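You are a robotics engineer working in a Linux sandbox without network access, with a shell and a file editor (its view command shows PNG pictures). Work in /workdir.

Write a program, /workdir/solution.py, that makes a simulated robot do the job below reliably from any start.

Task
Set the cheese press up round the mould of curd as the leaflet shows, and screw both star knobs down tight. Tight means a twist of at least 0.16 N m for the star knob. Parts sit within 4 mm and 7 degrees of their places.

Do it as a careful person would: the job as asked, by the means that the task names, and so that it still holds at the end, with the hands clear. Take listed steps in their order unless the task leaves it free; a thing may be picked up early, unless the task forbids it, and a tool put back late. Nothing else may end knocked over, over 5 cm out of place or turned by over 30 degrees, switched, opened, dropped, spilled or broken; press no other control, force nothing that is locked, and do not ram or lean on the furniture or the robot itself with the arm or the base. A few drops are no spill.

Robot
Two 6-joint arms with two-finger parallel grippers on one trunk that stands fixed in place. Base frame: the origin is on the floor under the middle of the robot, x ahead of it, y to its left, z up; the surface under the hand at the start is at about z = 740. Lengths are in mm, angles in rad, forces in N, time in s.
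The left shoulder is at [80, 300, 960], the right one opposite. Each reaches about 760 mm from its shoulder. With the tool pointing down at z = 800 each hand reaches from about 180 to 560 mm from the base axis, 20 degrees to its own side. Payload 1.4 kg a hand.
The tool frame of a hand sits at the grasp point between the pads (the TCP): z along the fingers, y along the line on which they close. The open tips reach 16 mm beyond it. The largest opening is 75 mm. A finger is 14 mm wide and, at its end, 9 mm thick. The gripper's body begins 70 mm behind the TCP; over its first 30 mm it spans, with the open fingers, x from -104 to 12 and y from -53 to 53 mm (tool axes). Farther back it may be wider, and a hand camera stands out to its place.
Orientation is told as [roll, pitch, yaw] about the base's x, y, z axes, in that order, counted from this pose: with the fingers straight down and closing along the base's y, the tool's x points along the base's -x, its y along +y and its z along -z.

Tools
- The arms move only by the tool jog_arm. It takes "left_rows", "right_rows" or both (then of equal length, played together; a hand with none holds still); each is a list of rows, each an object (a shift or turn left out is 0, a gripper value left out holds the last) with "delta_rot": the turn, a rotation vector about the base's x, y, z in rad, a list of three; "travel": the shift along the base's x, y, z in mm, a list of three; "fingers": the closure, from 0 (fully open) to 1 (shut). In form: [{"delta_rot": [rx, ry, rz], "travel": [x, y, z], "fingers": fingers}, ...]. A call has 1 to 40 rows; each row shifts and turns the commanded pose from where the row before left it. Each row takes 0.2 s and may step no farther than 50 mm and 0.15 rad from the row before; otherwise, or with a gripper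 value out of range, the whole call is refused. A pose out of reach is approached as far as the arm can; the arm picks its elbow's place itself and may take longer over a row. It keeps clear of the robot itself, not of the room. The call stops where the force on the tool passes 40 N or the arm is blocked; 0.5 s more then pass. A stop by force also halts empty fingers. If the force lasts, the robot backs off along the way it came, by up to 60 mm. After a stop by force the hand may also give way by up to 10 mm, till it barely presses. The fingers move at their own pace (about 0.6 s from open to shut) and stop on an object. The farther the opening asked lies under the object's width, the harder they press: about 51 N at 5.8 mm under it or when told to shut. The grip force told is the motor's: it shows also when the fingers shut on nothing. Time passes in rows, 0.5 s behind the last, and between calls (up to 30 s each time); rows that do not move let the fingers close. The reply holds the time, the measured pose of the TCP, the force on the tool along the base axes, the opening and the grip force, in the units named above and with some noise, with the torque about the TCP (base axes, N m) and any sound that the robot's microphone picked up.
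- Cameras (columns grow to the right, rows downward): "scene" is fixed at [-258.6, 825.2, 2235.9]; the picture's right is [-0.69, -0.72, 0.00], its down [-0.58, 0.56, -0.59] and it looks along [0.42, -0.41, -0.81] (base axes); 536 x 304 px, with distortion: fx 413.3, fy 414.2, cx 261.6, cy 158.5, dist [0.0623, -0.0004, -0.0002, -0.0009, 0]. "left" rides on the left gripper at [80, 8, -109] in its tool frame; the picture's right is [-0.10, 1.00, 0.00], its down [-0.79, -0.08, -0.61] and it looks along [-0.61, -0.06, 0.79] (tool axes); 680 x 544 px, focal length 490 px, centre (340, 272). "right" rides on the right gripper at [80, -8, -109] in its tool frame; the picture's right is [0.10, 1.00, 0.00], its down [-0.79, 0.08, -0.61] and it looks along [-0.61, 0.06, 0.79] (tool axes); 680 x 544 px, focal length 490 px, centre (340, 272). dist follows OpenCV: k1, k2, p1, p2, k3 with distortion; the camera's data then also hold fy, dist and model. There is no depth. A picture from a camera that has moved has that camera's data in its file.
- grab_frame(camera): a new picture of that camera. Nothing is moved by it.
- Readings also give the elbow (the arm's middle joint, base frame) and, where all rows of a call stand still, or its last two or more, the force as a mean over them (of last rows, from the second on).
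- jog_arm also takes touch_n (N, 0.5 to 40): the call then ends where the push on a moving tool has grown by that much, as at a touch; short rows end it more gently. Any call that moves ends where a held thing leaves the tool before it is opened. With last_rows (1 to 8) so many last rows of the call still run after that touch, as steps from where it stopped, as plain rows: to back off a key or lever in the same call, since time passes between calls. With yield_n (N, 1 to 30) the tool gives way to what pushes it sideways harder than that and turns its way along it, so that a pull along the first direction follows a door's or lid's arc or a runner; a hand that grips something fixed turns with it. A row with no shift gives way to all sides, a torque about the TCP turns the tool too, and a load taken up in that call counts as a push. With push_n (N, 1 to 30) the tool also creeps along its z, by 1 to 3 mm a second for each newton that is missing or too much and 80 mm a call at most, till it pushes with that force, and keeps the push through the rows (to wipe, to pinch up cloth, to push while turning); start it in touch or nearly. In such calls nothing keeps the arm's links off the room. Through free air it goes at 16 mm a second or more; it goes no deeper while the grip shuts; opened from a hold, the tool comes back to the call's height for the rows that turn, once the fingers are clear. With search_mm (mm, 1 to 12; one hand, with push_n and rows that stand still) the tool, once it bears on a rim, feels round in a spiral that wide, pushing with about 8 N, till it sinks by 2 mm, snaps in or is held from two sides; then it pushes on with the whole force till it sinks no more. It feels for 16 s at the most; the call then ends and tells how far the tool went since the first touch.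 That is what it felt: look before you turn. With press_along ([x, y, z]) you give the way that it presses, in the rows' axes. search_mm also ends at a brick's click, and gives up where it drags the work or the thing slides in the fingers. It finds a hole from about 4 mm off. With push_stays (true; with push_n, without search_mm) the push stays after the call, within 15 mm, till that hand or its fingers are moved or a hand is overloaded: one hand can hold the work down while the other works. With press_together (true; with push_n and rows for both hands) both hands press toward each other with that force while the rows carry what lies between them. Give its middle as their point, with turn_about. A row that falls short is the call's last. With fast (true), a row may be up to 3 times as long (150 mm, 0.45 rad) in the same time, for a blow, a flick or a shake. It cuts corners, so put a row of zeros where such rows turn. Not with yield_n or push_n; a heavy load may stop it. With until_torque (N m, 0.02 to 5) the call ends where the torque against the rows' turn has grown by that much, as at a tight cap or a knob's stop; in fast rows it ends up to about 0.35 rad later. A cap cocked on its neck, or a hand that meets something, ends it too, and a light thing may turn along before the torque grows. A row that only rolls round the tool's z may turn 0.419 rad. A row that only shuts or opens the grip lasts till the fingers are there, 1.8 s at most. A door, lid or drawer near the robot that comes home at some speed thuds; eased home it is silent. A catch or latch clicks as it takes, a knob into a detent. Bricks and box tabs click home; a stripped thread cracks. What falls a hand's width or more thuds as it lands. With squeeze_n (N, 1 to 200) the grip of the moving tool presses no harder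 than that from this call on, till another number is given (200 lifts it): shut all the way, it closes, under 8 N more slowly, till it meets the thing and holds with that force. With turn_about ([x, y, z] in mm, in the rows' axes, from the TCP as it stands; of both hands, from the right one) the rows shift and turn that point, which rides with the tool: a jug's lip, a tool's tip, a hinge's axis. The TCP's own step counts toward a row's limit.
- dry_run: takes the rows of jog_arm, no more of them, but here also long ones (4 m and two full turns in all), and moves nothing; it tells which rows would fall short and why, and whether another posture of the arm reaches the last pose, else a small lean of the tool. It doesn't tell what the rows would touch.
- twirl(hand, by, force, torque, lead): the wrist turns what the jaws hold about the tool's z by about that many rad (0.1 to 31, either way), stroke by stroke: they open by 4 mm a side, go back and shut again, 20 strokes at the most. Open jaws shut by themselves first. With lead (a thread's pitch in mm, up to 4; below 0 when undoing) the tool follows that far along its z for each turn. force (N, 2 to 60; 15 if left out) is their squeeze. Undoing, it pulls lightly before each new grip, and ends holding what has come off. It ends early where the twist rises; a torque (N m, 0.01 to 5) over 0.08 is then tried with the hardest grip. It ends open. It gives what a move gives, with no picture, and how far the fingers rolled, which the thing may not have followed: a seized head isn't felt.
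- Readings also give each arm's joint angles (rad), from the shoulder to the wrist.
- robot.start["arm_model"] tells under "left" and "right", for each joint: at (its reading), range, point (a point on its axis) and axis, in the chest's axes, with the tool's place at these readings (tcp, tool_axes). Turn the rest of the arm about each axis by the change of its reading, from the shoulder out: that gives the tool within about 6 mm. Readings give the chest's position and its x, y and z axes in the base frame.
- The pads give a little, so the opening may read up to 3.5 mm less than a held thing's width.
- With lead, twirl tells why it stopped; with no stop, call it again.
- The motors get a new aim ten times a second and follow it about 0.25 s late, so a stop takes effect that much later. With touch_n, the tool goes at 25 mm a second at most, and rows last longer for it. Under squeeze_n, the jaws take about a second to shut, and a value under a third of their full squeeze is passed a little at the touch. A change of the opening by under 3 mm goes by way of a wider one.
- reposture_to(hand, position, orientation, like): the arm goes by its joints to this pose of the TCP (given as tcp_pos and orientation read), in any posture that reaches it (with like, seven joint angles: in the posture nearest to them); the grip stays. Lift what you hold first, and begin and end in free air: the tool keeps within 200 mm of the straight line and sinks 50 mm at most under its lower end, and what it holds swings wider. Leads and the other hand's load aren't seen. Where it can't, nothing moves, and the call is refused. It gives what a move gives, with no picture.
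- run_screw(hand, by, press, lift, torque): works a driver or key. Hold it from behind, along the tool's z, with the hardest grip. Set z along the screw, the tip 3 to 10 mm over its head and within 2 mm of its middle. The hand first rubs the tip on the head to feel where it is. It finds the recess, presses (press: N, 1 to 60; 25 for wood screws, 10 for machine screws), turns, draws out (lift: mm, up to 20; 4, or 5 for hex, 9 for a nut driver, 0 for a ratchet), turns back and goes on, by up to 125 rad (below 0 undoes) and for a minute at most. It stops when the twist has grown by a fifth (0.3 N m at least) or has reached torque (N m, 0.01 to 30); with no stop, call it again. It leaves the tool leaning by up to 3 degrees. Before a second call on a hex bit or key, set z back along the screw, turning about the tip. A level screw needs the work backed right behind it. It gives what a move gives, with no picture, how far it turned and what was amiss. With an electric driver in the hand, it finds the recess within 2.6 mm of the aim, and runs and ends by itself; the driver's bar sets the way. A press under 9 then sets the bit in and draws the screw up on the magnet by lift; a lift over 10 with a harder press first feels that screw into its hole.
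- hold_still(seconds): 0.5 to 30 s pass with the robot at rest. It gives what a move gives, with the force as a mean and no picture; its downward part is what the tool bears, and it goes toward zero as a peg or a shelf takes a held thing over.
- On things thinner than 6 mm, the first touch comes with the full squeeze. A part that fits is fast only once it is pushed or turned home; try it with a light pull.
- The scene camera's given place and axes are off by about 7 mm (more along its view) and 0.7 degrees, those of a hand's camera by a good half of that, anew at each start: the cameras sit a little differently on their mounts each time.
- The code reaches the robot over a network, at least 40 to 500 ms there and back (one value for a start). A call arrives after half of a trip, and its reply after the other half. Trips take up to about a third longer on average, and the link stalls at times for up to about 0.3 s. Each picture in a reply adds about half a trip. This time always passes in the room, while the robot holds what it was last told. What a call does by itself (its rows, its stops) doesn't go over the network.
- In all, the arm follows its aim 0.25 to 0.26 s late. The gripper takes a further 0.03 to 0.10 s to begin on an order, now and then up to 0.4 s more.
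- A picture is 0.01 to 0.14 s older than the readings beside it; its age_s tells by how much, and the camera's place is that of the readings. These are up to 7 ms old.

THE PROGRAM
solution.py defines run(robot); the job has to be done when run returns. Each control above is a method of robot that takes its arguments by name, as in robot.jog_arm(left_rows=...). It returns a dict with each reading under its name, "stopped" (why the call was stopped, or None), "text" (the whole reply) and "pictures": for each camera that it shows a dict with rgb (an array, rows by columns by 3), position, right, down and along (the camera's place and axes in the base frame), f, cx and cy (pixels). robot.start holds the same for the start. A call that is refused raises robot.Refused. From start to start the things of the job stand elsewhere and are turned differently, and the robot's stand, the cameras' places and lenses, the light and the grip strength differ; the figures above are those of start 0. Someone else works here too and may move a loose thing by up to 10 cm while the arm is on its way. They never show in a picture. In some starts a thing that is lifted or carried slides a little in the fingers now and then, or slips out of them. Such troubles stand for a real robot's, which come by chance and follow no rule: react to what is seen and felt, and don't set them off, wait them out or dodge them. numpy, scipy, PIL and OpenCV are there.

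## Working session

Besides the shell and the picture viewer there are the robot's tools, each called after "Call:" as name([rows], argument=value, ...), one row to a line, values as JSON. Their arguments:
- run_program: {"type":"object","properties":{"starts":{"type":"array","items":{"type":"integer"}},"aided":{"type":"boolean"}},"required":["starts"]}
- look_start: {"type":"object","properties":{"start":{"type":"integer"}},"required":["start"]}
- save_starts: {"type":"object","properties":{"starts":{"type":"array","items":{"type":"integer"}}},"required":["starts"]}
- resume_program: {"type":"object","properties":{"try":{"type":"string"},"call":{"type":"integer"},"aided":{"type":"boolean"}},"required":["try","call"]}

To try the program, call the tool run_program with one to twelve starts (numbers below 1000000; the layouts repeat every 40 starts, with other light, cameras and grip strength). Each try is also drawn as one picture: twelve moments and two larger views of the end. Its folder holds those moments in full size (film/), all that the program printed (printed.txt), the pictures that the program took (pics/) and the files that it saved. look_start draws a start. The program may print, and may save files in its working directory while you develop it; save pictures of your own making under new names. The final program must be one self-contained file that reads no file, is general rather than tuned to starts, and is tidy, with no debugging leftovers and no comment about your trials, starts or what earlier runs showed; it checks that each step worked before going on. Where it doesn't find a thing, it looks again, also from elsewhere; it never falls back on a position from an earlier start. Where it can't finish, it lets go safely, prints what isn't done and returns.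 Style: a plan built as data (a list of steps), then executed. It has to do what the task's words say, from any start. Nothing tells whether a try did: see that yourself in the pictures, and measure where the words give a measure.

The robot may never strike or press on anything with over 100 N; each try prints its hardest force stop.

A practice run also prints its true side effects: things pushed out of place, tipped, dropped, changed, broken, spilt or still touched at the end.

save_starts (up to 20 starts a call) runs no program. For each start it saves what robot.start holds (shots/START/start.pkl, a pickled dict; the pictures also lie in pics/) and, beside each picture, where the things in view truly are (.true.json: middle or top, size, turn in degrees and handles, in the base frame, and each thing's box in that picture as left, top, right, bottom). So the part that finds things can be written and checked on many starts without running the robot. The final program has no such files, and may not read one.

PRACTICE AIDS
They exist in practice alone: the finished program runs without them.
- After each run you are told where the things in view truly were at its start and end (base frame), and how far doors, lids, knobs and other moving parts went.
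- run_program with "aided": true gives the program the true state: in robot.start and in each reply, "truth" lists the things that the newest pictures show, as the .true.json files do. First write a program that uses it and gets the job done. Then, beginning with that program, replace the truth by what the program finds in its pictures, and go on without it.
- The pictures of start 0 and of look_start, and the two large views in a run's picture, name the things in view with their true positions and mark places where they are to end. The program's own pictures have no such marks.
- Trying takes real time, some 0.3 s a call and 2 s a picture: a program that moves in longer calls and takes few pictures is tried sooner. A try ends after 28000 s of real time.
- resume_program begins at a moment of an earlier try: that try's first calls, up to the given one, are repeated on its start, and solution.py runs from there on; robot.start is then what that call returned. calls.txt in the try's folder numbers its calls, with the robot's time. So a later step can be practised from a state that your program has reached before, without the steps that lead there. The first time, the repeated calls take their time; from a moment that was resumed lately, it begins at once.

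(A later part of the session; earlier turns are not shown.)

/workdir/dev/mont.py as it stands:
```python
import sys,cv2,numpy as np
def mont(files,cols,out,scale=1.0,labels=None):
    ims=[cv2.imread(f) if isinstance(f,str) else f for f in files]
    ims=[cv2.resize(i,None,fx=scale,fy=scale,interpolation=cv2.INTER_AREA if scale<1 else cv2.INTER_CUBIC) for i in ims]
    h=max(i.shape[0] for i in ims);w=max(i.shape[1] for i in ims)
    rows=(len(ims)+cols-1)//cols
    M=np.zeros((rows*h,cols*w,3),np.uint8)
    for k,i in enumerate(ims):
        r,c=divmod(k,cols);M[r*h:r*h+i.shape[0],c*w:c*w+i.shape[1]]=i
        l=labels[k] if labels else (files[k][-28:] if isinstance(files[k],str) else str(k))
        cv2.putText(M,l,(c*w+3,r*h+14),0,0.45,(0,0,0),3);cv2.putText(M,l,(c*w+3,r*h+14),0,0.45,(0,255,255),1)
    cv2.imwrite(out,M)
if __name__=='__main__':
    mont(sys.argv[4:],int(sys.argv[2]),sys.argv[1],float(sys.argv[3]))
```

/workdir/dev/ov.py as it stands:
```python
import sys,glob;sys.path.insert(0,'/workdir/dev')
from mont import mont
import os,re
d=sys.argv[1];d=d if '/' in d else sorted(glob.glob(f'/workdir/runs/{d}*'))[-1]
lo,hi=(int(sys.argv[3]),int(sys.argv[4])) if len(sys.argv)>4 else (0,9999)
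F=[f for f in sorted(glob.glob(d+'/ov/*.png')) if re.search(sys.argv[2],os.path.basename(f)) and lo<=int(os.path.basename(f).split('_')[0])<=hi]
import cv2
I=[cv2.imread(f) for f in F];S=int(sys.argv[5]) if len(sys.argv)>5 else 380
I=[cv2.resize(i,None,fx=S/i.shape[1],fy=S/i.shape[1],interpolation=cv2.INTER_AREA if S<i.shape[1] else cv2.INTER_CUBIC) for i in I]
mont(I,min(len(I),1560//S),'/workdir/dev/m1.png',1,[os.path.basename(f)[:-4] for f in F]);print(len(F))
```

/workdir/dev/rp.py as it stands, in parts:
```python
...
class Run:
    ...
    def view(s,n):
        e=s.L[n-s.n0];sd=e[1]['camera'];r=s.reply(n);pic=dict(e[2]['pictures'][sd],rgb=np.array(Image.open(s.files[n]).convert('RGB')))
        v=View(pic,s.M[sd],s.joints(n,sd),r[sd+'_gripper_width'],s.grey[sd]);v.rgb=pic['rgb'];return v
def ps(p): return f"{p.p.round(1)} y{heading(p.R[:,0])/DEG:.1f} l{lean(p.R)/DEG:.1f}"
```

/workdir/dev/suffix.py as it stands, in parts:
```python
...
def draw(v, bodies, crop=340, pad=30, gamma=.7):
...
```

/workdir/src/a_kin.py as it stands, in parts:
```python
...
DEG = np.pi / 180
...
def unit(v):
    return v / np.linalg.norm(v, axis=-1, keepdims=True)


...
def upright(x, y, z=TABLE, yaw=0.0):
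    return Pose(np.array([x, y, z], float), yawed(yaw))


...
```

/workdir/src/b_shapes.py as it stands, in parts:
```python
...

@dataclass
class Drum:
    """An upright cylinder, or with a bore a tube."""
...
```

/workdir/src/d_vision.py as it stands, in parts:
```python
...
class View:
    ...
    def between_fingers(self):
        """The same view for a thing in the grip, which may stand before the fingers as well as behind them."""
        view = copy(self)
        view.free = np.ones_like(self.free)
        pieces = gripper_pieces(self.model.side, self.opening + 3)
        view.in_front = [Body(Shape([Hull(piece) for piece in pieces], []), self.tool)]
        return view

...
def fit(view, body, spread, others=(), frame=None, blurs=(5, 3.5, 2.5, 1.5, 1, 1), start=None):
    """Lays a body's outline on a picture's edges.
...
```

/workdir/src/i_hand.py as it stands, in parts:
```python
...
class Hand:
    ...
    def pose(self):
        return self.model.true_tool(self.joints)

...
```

View /workdir/runs/012_start17/film.png

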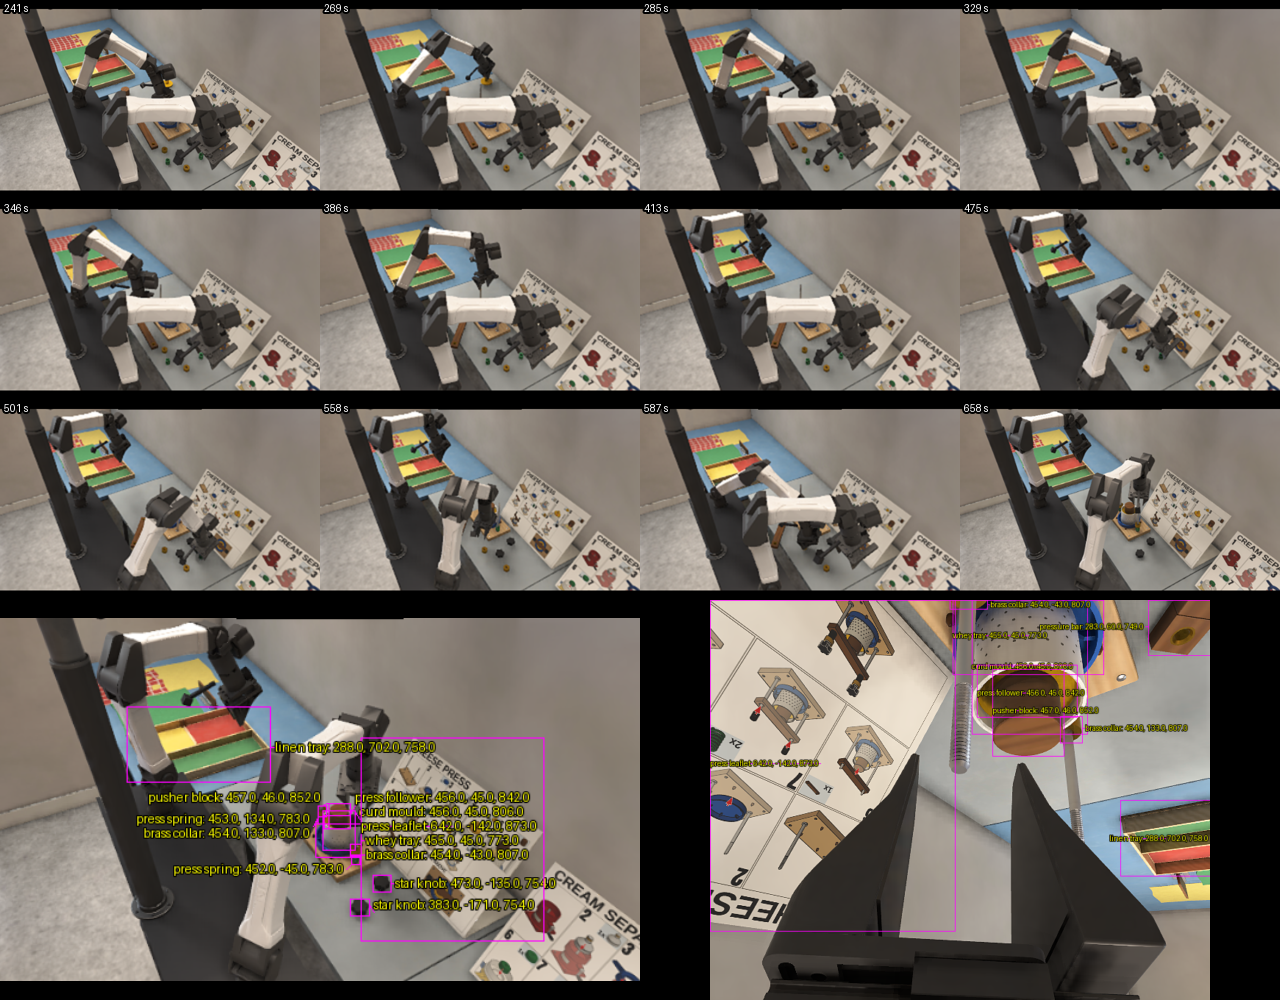

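```bash
cd /workdir; cut -c1-170 runs/012_start17/lines.txt | grep -v "^.*open" | head -100; sed -n '85,90p;157,162p' runs/012_start17/calls.txt; sed -n '85,90p' runs/011_start17/calls.txt
```

```text
[159] STATE 5
[160]   mv l 2 [ 330.  390. 1010.] err [-3.   0.8 47.3] [ 2.5 -0.8 -0. ] F [0.6, -0.6, -0.7] w 46.1  
[161]   mv l 1 [ 330.  390. 1010.] err [0.3 2.1 1.2] [ 0.3 -0.2  0.4] F [1.4, -1.5, 1.0] w 46.1  
[162]   mv r 1 [ 293. -176.  865.] err [-0.7 -0.8 -2.2] [ 0.   0.2 -0.2] F [-0.3, -1.1, 1.8] w 75.0  
[163]  scan 4s knob(472,-133)~3 knob(383,-169)~2 coll(336,-107)~2 coll(370,-247)~2 spri(311,-178)~2
[163] plan spring [ 310.7 -178.2  741. ] y-0.0 l0.0 left tilt 25 cost 1.0 yaw -60>-20 direct 7s
[164]   mv r 1 [ 330. -390. 1010.] err [0.1 0.6 0.3] [-0.1 -0.1  0.2] F [2.2, -2.0, 1.9] w 75.0  
[165]   mv l 1 [ 298. -157.  813.] err [ 2.3 -3.6  2.4] [-0.5 -0.2  0.2] F [-2.1, 1.8, 1.1] w 46.1  
[167]  match spring [ 311.7 -182.9  740.9] y-0.0 l0.0 shift [ 1.  -4.6 -0. ] 0.78 0.94
[168]   mv l 2 [ 310. -180.  768.] err [-1.8  5.1 -0.6] [0.3 0.4 0.1] F [-0.4, 1.2, 0.8] w 45.4  
[169]   mv l 1 [ 310. -180.  768.] err [ 1.1 -1.6  1.1] [-0.2 -0.3 -0.2] F [2.5, -4.7, -0.7] w 45.4  
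[170]   mv l 1 [ 310. -180.  768.] err [ 0.   0.5 -2. ] [ 0.2 -0.  -0.1] F [1.5, -0.4, 0.2] w 45.4  
[171]   mv l 1 [ 310. -180.  768.] err [-1.1  0.1 -1.9] [0.2 0.  0.2] F [-0.6, 1.2, -1.7] w 45.4  
[172]  match spring [ 310.6 -183.8  741.3] y-0.0 l0.0 shift [-1.1 -1.   0.4] 0.67 0.92
[173]   mv l 1 [ 309. -180.  768.] err [-0.5  0.9 -1.1] [0.3 0.1 0.2] F [-1.1, 1.7, -0.8] w 45.4  
[174]   mv l 1 [ 309. -180.  768.] err [-0.1  0.8 -1.4] [-0.   0.1 -0.2] F [-2.4, 6.0, 0.2] w 45.4  
[175]   mv l 1 [ 309. -180.  768.] err [ 0.2 -0.   0.2] [ 0.  -0.  -0.1] F [0.7, -0.9, -0.4] w 45.4  
[177]   mv l 1 [ 309. -182.  798.] err [-0.8  1.4 -4.7] [0.2 0.1 0.1] F [1.1, -2.6, -2.0] w 20.1  
[178]  load shift [-0.7 -0.4  0.6] turn [ 0.1 -0.7 -0.1] 0.67
[178] put [453.9 133.7 891. ] y0.2 l0.0 cost 0.7 yaw -20 out [-19.5   6.8  45.5]
[179]   mv l 2 [451. 135. 994.] err [-0.9 -3.1  5.6] [-0.2 -0.7 -0. ] F [-3.3, 0.0, -2.8] w 20.1  
[180]  load shift [ 0.4  0.1 -1.6] turn [-0.2  0.1  0.1] 0.67
[180]  assembly [ 0.5  1.3 -0.1] 0.45 n274
[181]   mv l 1 [452. 136. 986.] err [0.5 1.6 2.3] [-0.2 -0.1  0.1] F [-1.3, 0.0, 0.6] w 20.1  
[182]  load shift [ 0.2  0.1 -0.3] turn [-0.1  0.1  0.1] 0.69
[182]  assembly [ 0.2  0.8 -0.1] 0.41 n273
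[183]   mv l 1 [452. 135. 983.] err [-0.1  0.5 -0.7] [ 0.2  0.3 -0.2] F [1.0, 0.4, 0.2] w 20.1  
[184]   mv l 1 [452. 135. 981.] err [ 1.2  0.2 -1.1] [ 0.1  0.2 -0.1] F [0.3, -0.5, 0.1] w 20.1  
[185]   mv l 1 [452. 135. 907.] err [ 0.9 -0.6  1.9] [-0.1 -0.1  0. ] F [1.0, -0.1, 0.0] w 20.1  
[187]   mv l 1 [434. 142. 954.] err [ 0.1  0.7 -3.7] [ 0.2  0.3 -0. ] F [0.6, 0.7, -0.9] w 31.2  
[188]  assembly [ 0.1 -0.7  0.6] 0.37 n614
[188] confirm spring left [  1.1  88.3 140.8] y40.0 l0.1 seen [  1.1  88.6 140.4] y40.1 l0.1
[188] STATE 6
[189]   mv l 2 [ 330.  390. 1010.] err [-0.9 -0.5  0.7] [ 0.2 -0.4  0.3] F [-1.4, -2.8, 0.4] w 31.2  
[190]   mv r 1 [ 447. -226.  865.] err [ 1.6 -0.3  3.4] [ 0.1 -0.5 -0.1] F [-2.7, -0.5, -0.5] w 75.0  
[191]  scan 3s knob(471,-136)~2 spri(463,-232)~2
[191] plan spring [ 463.  -231.7  741.4] y0.0 l0.0 right tilt 25 cost 0.9 yaw 10>40 direct 6s
[192]   mv r 1 [ 438. -236.  814.] err [ 0.7  0.6 -3.8] [-0.2  1.  -0. ] F [2.0, 0.9, -0.9] w 75.0  
[194]  match spring [ 464.9 -231.7  741.1] y0.0 l0.0 shift [ 1.9  0.  -0.3] 0.58 0.84
[195]   mv r 2 [ 461. -232.  768.] err [-2.4 -0.5  2.4] [-0.  -0.1 -0.2] F [-5.1, -0.6, 1.6] w 44.9  
[196]   mv r 1 [ 461. -232.  768.] err [-0.6 -0.  -0.8] [-0.1 -0.1  0.3] F [-1.2, -0.6, 0.3] w 44.9  
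[197]  match spring None shift [0.3 0.9 0.1] 0.38 0.73
[198]   mv r 1 [ 438. -236.  814.] err [ 2.5 -0.9  1.3] [ 0.1  0.2 -0.1] F [1.5, 1.4, -0.7] w 44.9  
[198] TROUBLE the spring is not where it was
[199]   mv r 1 [ 449. -224.  865.] err [-2.  -1.3  0.4] [ 0.2 -0.4  0.2] F [-0.9, -0.2, 0.4] w 44.9  
[201]  scan 1s knob(471,-136)~3 spri(463,-231)~2
[201] plan spring [ 463.1 -231.3  740.8] y0.0 l0.0 right tilt 25 cost 0.9 yaw 10>40 direct 6s
[202]   mv r 1 [ 438. -236.  813.] err [ 0.1  2.3 -2.6] [ 0.2  0.6 -0.2] F [2.5, 0.6, -1.2] w 75.3  
[204]  match spring [ 463.4 -232.3  740.1] y0.0 l0.0 shift [ 0.3 -0.9 -0.6] 0.59 0.86
[205]   mv r 2 [ 460. -233.  767.] err [-1.5  0.9  0.8] [-0.  -0.1  0.2] F [-1.2, 0.0, 0.6] w 45.0  
[206]   mv r 1 [ 460. -233.  767.] err [1.3 1.2 0.7] [ 0.1 -0.2 -0.1] F [-0.9, -0.2, 0.0] w 45.0  
[207]   mv r 1 [ 460. -233.  767.] err [1.7 0.2 1.2] [0.1 0.1 0. ] F [-1.2, -0.4, 0.3] w 45.0  
[208]   mv r 1 [ 460. -233.  767.] err [-0.3 -0.  -0.7] [ 0.1  0.2 -0.1] F [-0.5, -0.6, 0.0] w 45.0  
[209]  match spring None shift [-0.3  0.6 -0.7] 0.41 0.82
[210]   mv r 1 [ 438. -236.  813.] err [ 2.8 -1.  -0.7] [ 0.1  0.  -0. ] F [3.9, 1.8, -2.4] w 45.0  
[210] TROUBLE the spring is not where it was
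[211]   mv r 1 [ 448. -224.  864.] err [-3.8 -3.3 -0.1] [-0.2 -0.3  0.4] F [-1.8, 0.0, -0.2] w 45.0  
[213]  scan 1s knob(471,-136)~3 spri(463,-232)~2
[213] plan spring [ 463.  -231.9  739.9] y0.0 l0.0 right tilt 25 cost 0.9 yaw 10>40 direct 6s
[214]   mv r 1 [ 438. -236.  812.] err [-1.   2.8 -1.5] [-0.1  0.6 -0.1] F [1.0, 0.2, -0.9] w 75.1  
[216]  match spring [ 464.4 -232.3  739.2] y0.0 l0.0 shift [ 1.4 -0.4 -0.6] 0.66 0.86
[217]   mv r 2 [ 461. -233.  766.] err [-0.  -0.3  2. ] [-0.3 -0.3  0.3] F [-1.8, 0.6, 0.7] w 44.9  
[218]   mv r 1 [ 461. -233.  766.] err [1.3 0.4 0.3] [-0.2  0.  -0.1] F [-1.1, 0.7, 0.5] w 44.9  
[219]   mv r 1 [ 461. -233.  766.] err [ 0.8  0.4 -0.5] [ 0.1 -0.2 -0.1] F [2.0, 0.1, 0.4] w 44.9  
[220]  match spring [ 464.5 -231.2  738.8] y0.0 l0.0 shift [ 0.1  1.1 -0.4] 0.51 0.84
[222]   mv r 1 [ 461. -233.  793.] err [-3.9 -1.3 -3.3] [-0.1  0.3  0. ] F [-4.1, -0.2, -0.4] w 20.0  
[223]  load shift [-2.8 -0.1  2.2] turn [ 0.1  6.3 -0.1] 0.60
[223] put [454.5 -42.3 891. ] y0.2 l0.0 cost 0.9 yaw 40 out [-19.8 -16.9  42.7]
[224]   mv r 2 [448. -49. 991.] err [3.7 0.9 1.3] [0.3 0.1 0.2] F [-1.9, -1.5, -0.7] w 20.0  
[225]  load shift [ 0.1 -0.1 -0. ] turn [ 0.1  0.5 -0. ] 0.59
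[225]  assembly [0. 0. 0.] 0.32 n373
[226]   mv r 1 [447. -49. 985.] err [-1.4 -0.8 -2.5] [-0.3  0.4 -0.1] F [1.4, 0.7, -0.7] w 20.0  
[227]  load shift [-0.  -0.   0.1] turn [ 0.   0.1 -0. ] 0.60
[227]  assembly [0. 0. 0.] 0.31 n481
[228]   mv r 1 [447. -49. 982.] err [-0.2 -0.2  0.5] [-0.2  0.2 -0.1] F [1.2, 0.8, -0.1] w 20.0  
[229]   mv r 1 [447. -49. 980.] err [0.8 0.4 1.2] [ 0.2 -0.3 -0.1] F [1.3, 0.9, 1.0] w 20.0  
[230]   mv r 1 [447. -49. 906.] err [ 3.8  4.2 42.9] [ 1.6 -1.8  0.1] F [0.1, 0.3, 0.2] w 20.0 stopped in row 13 (right hand): the force on the tool changed by as much as
[231]   mv r 1 [447. -49. 906.] err [ 3.4  4.7 42.5] [ 1.9 -2.2  0.2] F [-0.7, -0.7, 0.8] w 20.0 stopped in row 7 (right hand): the force on the tool changed by as much a
[233]   mv r 1 [431. -61. 990.] err [-0.8  0.1 -3.2] [-0.3  0.2 -0.1] F [-2.5, -1.2, -2.9] w 30.8  
[234]  assembly [0. 0. 0.] 0.28 n572
[234] confirm spring left [  4.4 -82.4 182.1] y30.1 l2.9 seen [  5.2 -82.8 182.8] y30.1 l2.9
[234] STATE 7
[235]   mv r 1 [ 316. -107.  859.] err [ 0.7 -0.7  5.5] [ 0.5 -0.1  0.2] F [2.6, 1.5, 1.2] w 30.8  
[237]  scan 1s knob(384,-169)~2 coll(336,-107)~2
[237] plan collar [ 335.8 -106.9  741. ] y-0.0 l0.0 left tilt 15 cost 0.1 yaw -50>-20 direct 4s
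[238]   mv r 1 [ 330. -390. 1010.] err [ 0.1  0.5 -7.4] [-0.1  0.1 -0.1] F [-1.4, 1.2, -3.1] w 74.7  
[239]   mv r 1 [ 330. -390. 1010.] err [0.6 0.5 2.1] [-0.1  0.1  0. ] F [-0.8, 1.3, -0.2] w 74.7  
[240]   mv l 1 [326. -95. 810.] err [-1.8 -0.6  3.2] [-0.4 -0.1  0.1] F [-5.1, 6.3, 0.6] w 31.2  
[242]  match collar [ 335.7 -110.1  742.1] y0.0 l0.0 shift [-0.1 -3.2  1.1] 0.92 0.89
[243]   mv l 2 [ 334. -108.  763.] err [-0.2  1.  -2.6] [ 0.2  0.1 -0.2] F [-0.8, 2.1, 0.9] w 53.2  
[244]   mv l 1 [ 334. -108.  763.] err [ 0.9 -1.3 -0.7] [-0.1 -0.  -0.3] F [-2.4, 5.4, 1.6] w 53.2  
[245]   mv l 1 [ 334. -108.  763.] err [ 0.4  1.  -0.4] [0.2 0.2 0.2] F [-0.4, 1.1, 0.5] w 53.2  
[246]  match collar [ 336.4 -108.6  743.1] y0.0 l0.0 shift [0.7 1.5 1. ] 0.92 0.88
[247]   mv l 1 [ 335. -106.  764.] err [-1.   0.6 -2. ] [0.2 0.1 0.1] F [0.8, -1.5, 0.4] w 53.2  
[248]   mv l 1 [ 335. -106.  764.] err [ 0.3 -0.1 -0.7] [-0.   0.1  0.2] F [0.2, -0.4, -0.3] w 53.2  
[250]   mv l 1 [ 334. -106.  790.] err [-1.6  1.  -3.4] [ 0.3  0.1 -0.1] F [-0.6, 0.4, -1.5] w 27.0  
[251]  load shift [-0.   0.  -0.2] turn [ 0.1 -0.2 -0. ] 0.76
[251] put [453.9 133.7 923. ] y0.2 l0.0 cost 0.0 yaw -20 out [-12.    4.2  48.4]
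[252]   mv l 3 [451. 135. 984.] err [ 2.7 -4.2  5.8] [-0.2 -0.5  0.1] F [-3.4, 0.6, -1.9] w 27.0  
[253]   mv l 1 [451. 135. 984.] err [-0.7  1.2 -4.4] [0.3 0.6 0.1] F [2.9, -0.4, 0.2] w 27.0  
85 238.8 s jog_arm
86 240.8 s jog_arm
87 241.0 s grab_frame
88 246.1 s jog_arm
89 247.8 s jog_arm
90 248.1 s grab_frame
157 385.7 s jog_arm
158 387.8 s jog_arm
159 388.1 s grab_frame
160 393.4 s jog_arm
161 396.3 s jog_arm
162 398.8 s jog_arm
85 238.8 s jog_arm
86 240.8 s jog_arm
87 241.0 s grab_frame
88 246.1 s jog_arm
89 247.8 s jog_arm
90 248.1 s grab_frame
```

```bash
cd /workdir && python dev/ov.py 012 'match|load' 165 228 300; cut -c1-170 runs/012_start17/lines.txt | tail -38 | grep -E "load|assem|conf|stopped|plan|match"
```

```text
14
[259]   mv l 1 [451. 135. 931.] err [ 0.3  0.  28.8] [-0.  -0.2 -0. ] F [1.6, -1.0, 0.2] w 27.0 stopped in row 4 (left hand): the force on the tool changed by as much as 
[263]  assembly [0. 0. 0.] 0.31 n698
[263] confirm collar left [  0.1  88.4 172.8] y30.0 l0.2 seen [  1.   88.5 173.1] y30.0 l0.2
[266] plan collar [ 368.8 -248.4  741. ] y-0.0 l0.0 right tilt 25 cost 1.2 yaw 10>40 direct 6s
[269]  match collar [ 370.3 -248.3  741.2] y-0.0 l0.0 shift [1.5 0.1 0.3] 0.91 0.89
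[272]  match collar [ 369.6 -247.8  741.4] y-0.0 l0.0 shift [-0.7  0.5  0.2] 0.89 0.90
[276]  load shift [ 0.  -0.5 -0.1] turn [ 0.3  0.7 -0.2] 0.79
[278]  load shift [-0.1 -0.   0.1] turn [ 0.1 -0.  -0.1] 0.82
[278]  assembly [0. 0. 0.] 0.20 n591
[280]  load shift [ 0. -0. -0.] turn [ 0.1  0.1 -0. ] 0.80
[280]  assembly [0. 0. 0.] 0.22 n602
[283]   mv r 1 [452. -45. 931.] err [-0.6  0.9  3.6] [ 0.1 -0.4  0.1] F [0.3, -0.3, -0.7] w 27.3 stopped in row 12 (right hand): the force on the tool changed by as much 
[286]  assembly [0. 0. 0.] 0.24 n693
[286] confirm collar left [ -0.4 -87.1 174.7] y40.1 l0.4 seen [ -0.1 -87.3 174.8] y40.1 l0.6
```

View /workdir/dev/m1.png

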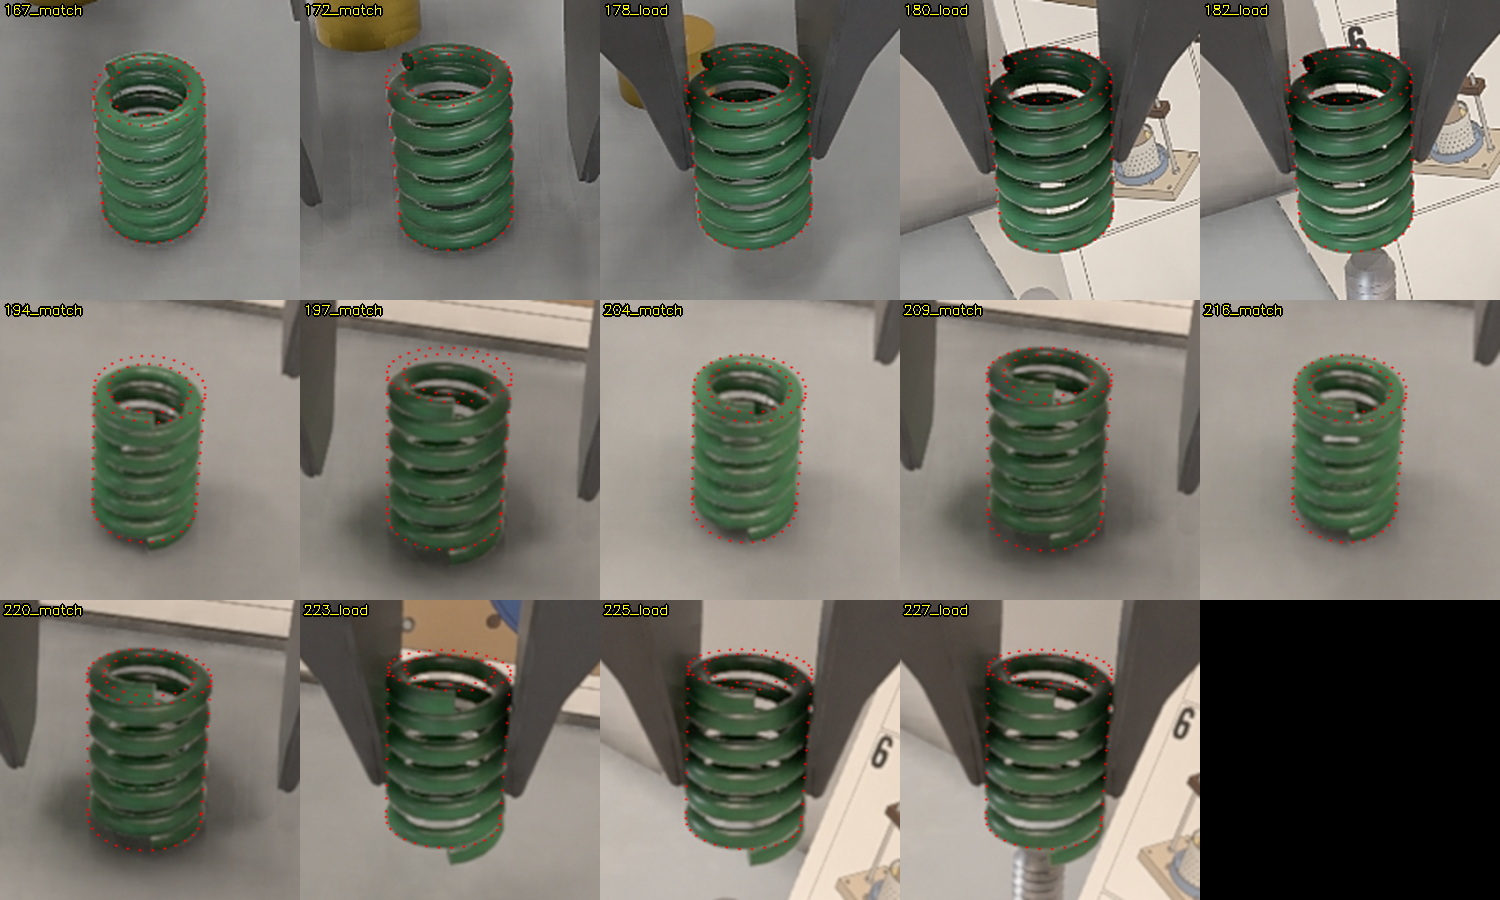

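```bash
cd /workdir && python - <<'E'
import json,glob
seen=set()
for f in glob.glob('shots/17/**/*.true.json',recursive=True):
    d=json.load(open(f));d=d if isinstance(d,list) else d.get('things',d)
    for t in d:
        if t['name'] not in seen: seen.add(t['name']);print({k:v for k,v in t.items() if k!='box'})
s=open('src/b_shapes.py').read()
s=s.replace('''@dataclass
class Body:''','''class Coil(Shape):
    """A right-handed helix of round wire."""

    def __init__(self, radius, wire, low, high, turns):
        super().__init__([Drum(radius + wire, low, high, radius - wire)], [])
        self.wire, self.slope, self.turns = wire, (high - low - 2 * wire) / (2 * np.pi * turns), turns
        a = np.linspace(0, 2 * np.pi * turns, int(20 * turns) + 1)
        self.line = np.c_[radius * np.cos(a), radius * np.sin(a), low + wire + self.slope * a]
        self.along = unit(np.gradient(self.line, axis=0))

    def edges(self, eye):
        """Both borders of the wire, as far as other turns do not cover them."""
        aside = self.wire * unit(np.cross(self.along, self.line - eye))
        points = np.vstack([self.line + aside, self.line - aside])
        rays, depth = unit(points - eye), np.linalg.norm(self.line - eye, axis=1)
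        nearer = depth < np.linalg.norm(points - eye, axis=1)[:, None] - 0.8 * self.wire
        covered = nearer & (depth ** 2 - (rays @ (self.line - eye).T) ** 2 < (1.02 * self.wire) ** 2)
        return np.c_[points, np.tile(self.along, (2, 1)), np.ones(len(points))][~covered.any(1)]


@dataclass
class Body:''')
open('dev/b_try.py','w').write(s[s.index('class Coil'):s.index('@dataclass\nclass Body:')])
E
cat > dev/y2.py <<'E'
from rp import *
exec(open('dev/b_try.py').read())
R=Run('012')
def coil(*a):
    c=Coil(*a);c.solids=[];return c
I=[];cases=((167,(311.7,-182.9,740.9)),(172,(310.6,-183.8,741.3)),(204,(463.4,-232.3,740.1)),(220,(464.5,-231.2,738.8)))
V={n:R.view(n).between_fingers() for n,_ in cases};P={}
for n,p in cases:
    v=V[n];sh=coil(8.8,1.7,0,32,6);t0=time.time()
    ms=[fit(v,Body(sh,upright(*p,yaw=y*DEG)),[4,4,2,.003,.003,.4]) for y in range(0,360,30)]
    print(n,[round(m.score,2) for m in ms],time.time()-t0);m=max(ms,key=lambda m:m.score);print(ps(m.pose),m.samples);P[n]=m.pose
    I.append(draw(v,[Body(sh,m.pose)],crop=390,pad=12))
mont(I,4,'dev/m1.png',1,['']*4)
E
python dev/y2.py
```

```text
{'name': 'whey tray', 'centre': [346.0, 228.0, 751.0], 'size': [124.0, 124.0, 22.0], 'yaw': -88.0, 'tilt': 0, 'foot_top_z': [740.0, 762.0]}
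{'name': 'curd mould', 'centre': [508.0, 314.0, 779.0], 'size': [88.0, 88.0, 78.0], 'yaw': -157.0, 'tilt': 0, 'foot_top_z': [740.0, 818.0]}
{'name': 'press follower', 'centre': [635.0, 360.0, 763.0], 'size': [78.0, 78.0, 46.0], 'yaw': 142.0, 'tilt': 0, 'foot_top_z': [740.0, 786.0]}
{'name': 'pusher block', 'centre': [355.0, 404.0, 761.0], 'size': [52.0, 51.0, 42.0], 'yaw': 41.0, 'tilt': 0, 'foot_top_z': [740.0, 782.0]}
{'name': 'pressure bar', 'centre': [309.0, 32.0, 749.0], 'size': [212.0, 36.0, 18.0], 'yaw': -95.0, 'tilt': 0, 'foot_top_z': [740.0, 758.0]}
{'name': 'press spring', 'centre': [309.0, -180.0, 756.0], 'size': [22.0, 21.0, 32.0], 'yaw': -12.0, 'tilt': 0, 'foot_top_z': [740.0, 772.0]}
{'name': 'brass collar', 'centre': [368.0, -249.0, 748.0], 'size': [29.0, 29.0, 16.0], 'yaw': -36.0, 'tilt': 0, 'foot_top_z': [740.0, 756.0]}
{'name': 'star knob', 'centre': [473.0, -135.0, 754.0], 'size': [41.0, 41.0, 28.0], 'yaw': 70.0, 'tilt': 0, 'foot_top_z': [740.0, 768.0]}
{'name': 'press leaflet', 'centre': [642.0, -142.0, 873.0], 'size': [420.0, 193.0, 265.0], 'yaw': -90.0, 'tilt': 0, 'foot_top_z': [740.0, 1005.0]}
{'name': 'separator leaflet', 'centre': [597.0, -630.0, 873.0], 'size': [420.0, 193.0, 265.0], 'yaw': -90.0, 'tilt': 0, 'foot_top_z': [740.0, 1005.0]}
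{'name': 'linen tray', 'centre': [288.0, 702.0, 758.0], 'size': [334.0, 396.0, 36.0], 'yaw': -90.0, 'tilt': 0, 'foot_top_z': [740.0, 776.0]}
167 [0.73, 0.73, 0.67, 0.67, 0.67, 0.54, 0.66, 0.72, 0.73, 0.72, 0.77, 0.75] 0.2496185302734375
[ 311.7 -182.9  740.7] y-59.7 l0.0 132
172 [0.68, 0.69, 0.62, 0.54, 0.44, 0.45, 0.59, 0.59, 0.58, 0.6, 0.66, 0.66] 0.27380943298339844
[ 310.5 -184.   741.6] y29.8 l0.0 152
204 [0.61, 0.56, 0.56, 0.62, 0.53, 0.59, 0.59, 0.63, 0.61, 0.51, 0.52, 0.49] 0.25417041778564453
[ 463.7 -232.1  740.4] y-150.5 l0.0 138
220 [0.48, 0.47, 0.51, 0.54, 0.55, 0.46, 0.52, 0.57, 0.47, 0.43, 0.37, 0.4] 0.3262171745300293
[ 465.5 -231.4  739.2] y-150.5 l0.0 143
```

View /workdir/dev/m1.png

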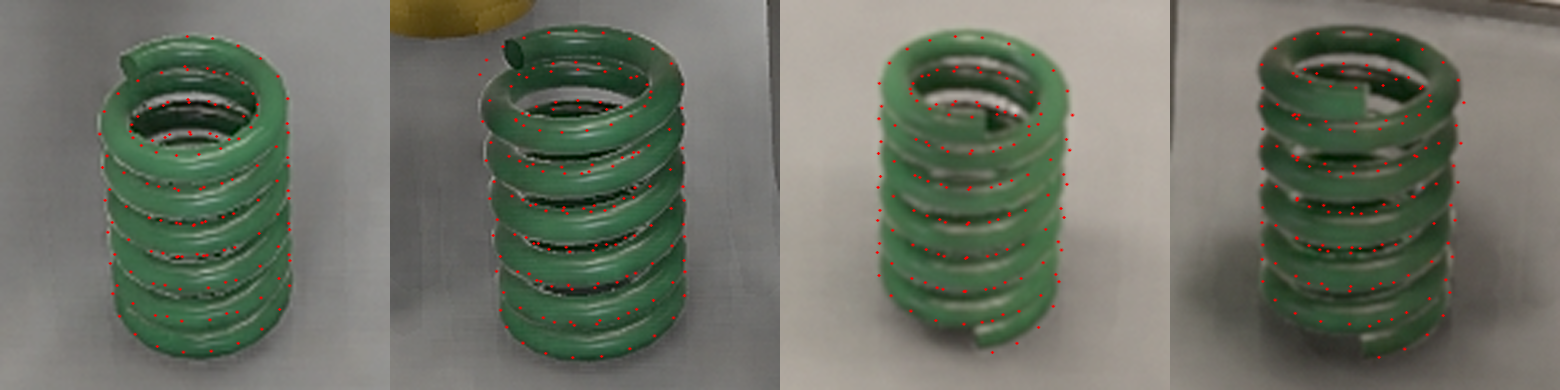

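```bash
cd /workdir && cat > dev/b_try.py <<'E'
class Coil(Shape):
    """A right-handed helix of round wire, of which only the silhouette counts."""

    def __init__(self, radius, wire, low, high, turns):
        super().__init__([Drum(radius + wire, low, high, radius - wire)], [])
        a = np.linspace(0, 2 * np.pi * turns, int(36 * turns) + 1)
        self.line = np.c_[radius * np.cos(a), radius * np.sin(a), np.linspace(low + wire, high - wire, len(a))]
        self.along, self.wire = unit(np.gradient(self.line, axis=0)), wire

    def edges(self, eye):
        sight = self.line - eye
        aside = self.wire * unit(np.cross(self.along, sight))
        aside, line = np.vstack([aside, -aside]), np.tile(self.line, (2, 1))
        misses = (sight ** 2).sum(1) - (unit(line + 1.5 * aside - eye) @ sight.T) ** 2
        return np.c_[line + aside, np.tile(self.along, (2, 1)), np.ones(len(line))][misses.min(1) > 1.4 * self.wire ** 2]
E
cat > dev/y2.py <<'E'
from rp import *
exec(open('dev/b_try.py').read())
R=Run('012')
def coil(*a):
    c=Coil(*a);c.solids=[];return c
I=[];cases=((167,(311.7,-182.9,740.9),-12),(172,(310.6,-183.8,741.3),-12),(204,(463.4,-232.3,740.1),-160),(220,(464.5,-231.2,738.8),-160))
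V={n:R.view(n).between_fingers() for n,_,_ in cases};P={}
for par in ((8.8,1.7,0,32,6),(8.8,1.6,0,32,6),(9,1.6,0,32,6),(8.8,1.5,0,32,6),(8.6,1.7,0,32,6),(8.8,1.7,-1,33,6),(8.8,1.7,.5,31.5,6),(8.8,1.7,0,32,7),(8.8,1.7,0,32,5)):
    ms=[fit(V[n],Body(coil(*par),upright(*p,yaw=y*DEG)),[3,3,1.5,.003,.003,.1]) for n,p,y in cases];print(par,[round(m.score,2) for m in ms],[m.pose.p.round(1) for m in ms])
for n,p,_ in cases:
    v=V[n];sh=coil(8.8,1.7,0,32,6);t0=time.time()
    ms=[fit(v,Body(sh,upright(*p,yaw=y*DEG)),[4,4,2,.003,.003,.4]) for y in range(0,360,30)]
    print(n,[round(m.score,2) for m in ms],time.time()-t0);m=max(ms,key=lambda m:m.score);print(ps(m.pose),m.samples);P[n]=m.pose
    I.append(draw(v,[Body(sh,m.pose)],crop=390,pad=12))
mont(I,4,'dev/m1.png',1,['']*4)
E
python dev/y2.py
```

```text
(8.8, 1.7, 0, 32, 6) [0.82, 0.73, 0.69, 0.59] [array([ 311.6, -183. ,  741.1]), array([ 310.6, -184.2,  741.6]), array([ 464.7, -232.1,  740.4]), array([ 465.4, -231.5,  739.7])]
(8.8, 1.6, 0, 32, 6) [0.81, 0.72, 0.78, 0.55] [array([ 311.6, -183.1,  741.1]), array([ 310.2, -183.5,  741.2]), array([ 464.5, -232. ,  740.4]), array([ 465.6, -231. ,  738.6])]
(9, 1.6, 0, 32, 6) [0.86, 0.69, 0.64, 0.49] [array([ 311.5, -182.9,  741. ]), array([ 310.6, -184.1,  741.6]), array([ 464.9, -232.1,  740.2]), array([ 464.9, -230.9,  738.8])]
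(8.8, 1.5, 0, 32, 6) [0.83, 0.71, 0.87, 0.62] [array([ 311.3, -182.4,  741. ]), array([ 310.1, -183.4,  741.2]), array([ 464.4, -232. ,  740.4]), array([ 465.5, -231.1,  738.5])]
(8.6, 1.7, 0, 32, 6) [0.8, 0.71, 0.88, 0.58] [array([ 311.2, -182.3,  741.1]), array([ 310. , -183.2,  741.3]), array([ 464.2, -232. ,  740.6]), array([ 465.2, -231.2,  739.1])]
(8.8, 1.7, -1, 33, 6) [0.79, 0.86, 0.63, 0.7] [array([ 311.8, -183.4,  740.8]), array([ 310.9, -184.9,  740.5]), array([ 463.9, -232.4,  740.2]), array([ 466.8, -230.7,  738.7])]
(8.8, 1.7, 0.5, 31.5, 6) [0.78, 0.6, 0.53, 0.49] [array([ 311.3, -182.5,  740.5]), array([ 310.7, -184.5,  741.3]), array([ 464. , -231.8,  740.2]), array([ 465. , -231.2,  738.9])]
(8.8, 1.7, 0, 32, 7) [0.92, 0.68, 0.84, 0.65] [array([ 311.5, -182.9,  741.1]), array([ 310.5, -183.9,  741.6]), array([ 464.6, -231.8,  740.2]), array([ 465.7, -231.3,  739.3])]
(8.8, 1.7, 0, 32, 5) [0.75, 0.55, 0.7, 0.37] [array([ 311.7, -183. ,  741.2]), array([ 310.7, -184. ,  741.8]), array([ 464.3, -231.9,  740.5]), array([ 464.2, -231. ,  738.7])]
167 [0.8, 0.75, 0.72, 0.7, 0.74, 0.75, 0.71, 0.72, 0.78, 0.8, 0.78, 0.8] 0.2869875431060791
[ 311.5 -182.8  740.8] y0.2 l0.0 67
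172 [0.71, 0.69, 0.65, 0.66, 0.62, 0.59, 0.63, 0.66, 0.69, 0.67, 0.67, 0.7] 0.30224156379699707
[ 310.4 -183.8  741.2] y0.3 l0.0 67
204 [0.56, 0.7, 0.73, 0.74, 0.72, 0.72, 0.68, 0.68, 0.59, 0.63, 0.58, 0.49] 0.289867639541626
[ 464.2 -232.1  739.4] y92.4 l0.0 77
220 [0.42, 0.52, 0.53, 0.55, 0.57, 0.57, 0.57, 0.71, 0.49, 0.51, 0.46, 0.45] 0.28835535049438477
[ 467.1 -230.8  739. ] y-150.3 l0.0 66
```

View /workdir/dev/m1.png

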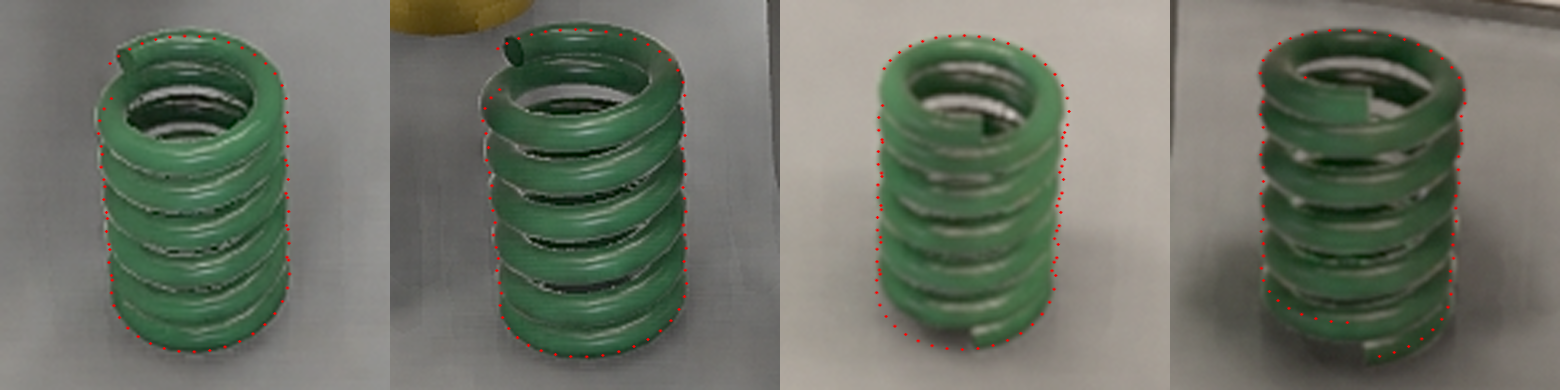

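```bash
cd /workdir && cat > dev/y3.py <<'E'
from rp import *
exec(open('dev/b_try.py').read())
R=Run('012')
def coil(*a):
    c=Coil(*a);c.solids=[];return c
cases=[(n,(311,-183,741),-12) for n in(167,172)]+[(n,(464.5,-232,740),-160) for n in (194,197,204,209,216,220)]
V={n:R.view(n).between_fingers() for n,_,_ in cases};res=[]
for r,w,e,t in product((8.5,8.8),(1.5,1.7),(0,.8,1.6),(6,6.5,7)):
    ms=[fit(V[n],Body(coil(r,w,-e,32+e,t),upright(*p,yaw=y*DEG)),[3,3,1.5,.003,.003,.1]) for n,p,y in cases];res.append((np.mean([m.score for m in ms]),(r,w,e,t),ms))
res.sort(key=lambda x:-x[0])
for s,p,ms in res[:8]:print(round(s,3),p,[round(m.score,2) for m in ms])
s,(r,w,e,t),ms=res[0];print([m.pose.p for m in ms])
mont([draw(V[n],[Body(coil(r,w,-e,32+e,t),m.pose)],crop=390,pad=12) for (n,_,_),m in zip(cases,ms)],4,'dev/m1.png',1,['']*8)
E
python dev/y3.py
```

```text
0.821 (8.8, 1.5, 0, 7) [0.93, 0.73, 0.89, 0.72, 0.92, 0.72, 0.89, 0.76]
0.818 (8.5, 1.7, 0.8, 6) [0.89, 0.82, 0.86, 0.75, 0.88, 0.75, 0.85, 0.76]
0.811 (8.5, 1.7, 0.8, 7) [0.89, 0.75, 0.86, 0.72, 0.89, 0.76, 0.89, 0.71]
0.808 (8.5, 1.7, 0, 7) [0.78, 0.7, 0.9, 0.74, 0.91, 0.75, 0.9, 0.77]
0.789 (8.8, 1.5, 0, 6) [0.83, 0.71, 0.87, 0.74, 0.85, 0.73, 0.89, 0.69]
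0.786 (8.8, 1.5, 0.8, 6) [0.82, 0.75, 0.86, 0.67, 0.89, 0.7, 0.9, 0.7]
0.764 (8.5, 1.5, 0, 7) [0.63, 0.55, 0.85, 0.81, 0.87, 0.75, 0.88, 0.78]
0.757 (8.5, 1.5, 0.8, 6) [0.73, 0.67, 0.82, 0.74, 0.82, 0.75, 0.82, 0.71]
[array([ 311.28, -182.32,  741.61]), array([ 310.19, -183.52,  741.29]), array([ 464.87, -231.66,  740.01]), array([ 464.43, -231.25,  739.73]), array([ 464.77, -231.88,  740.  ]), array([ 464.43, -231.41,  739.91]), array([ 464.86, -232.24,  739.95]), array([ 464.45, -231.47,  739.98])]
```

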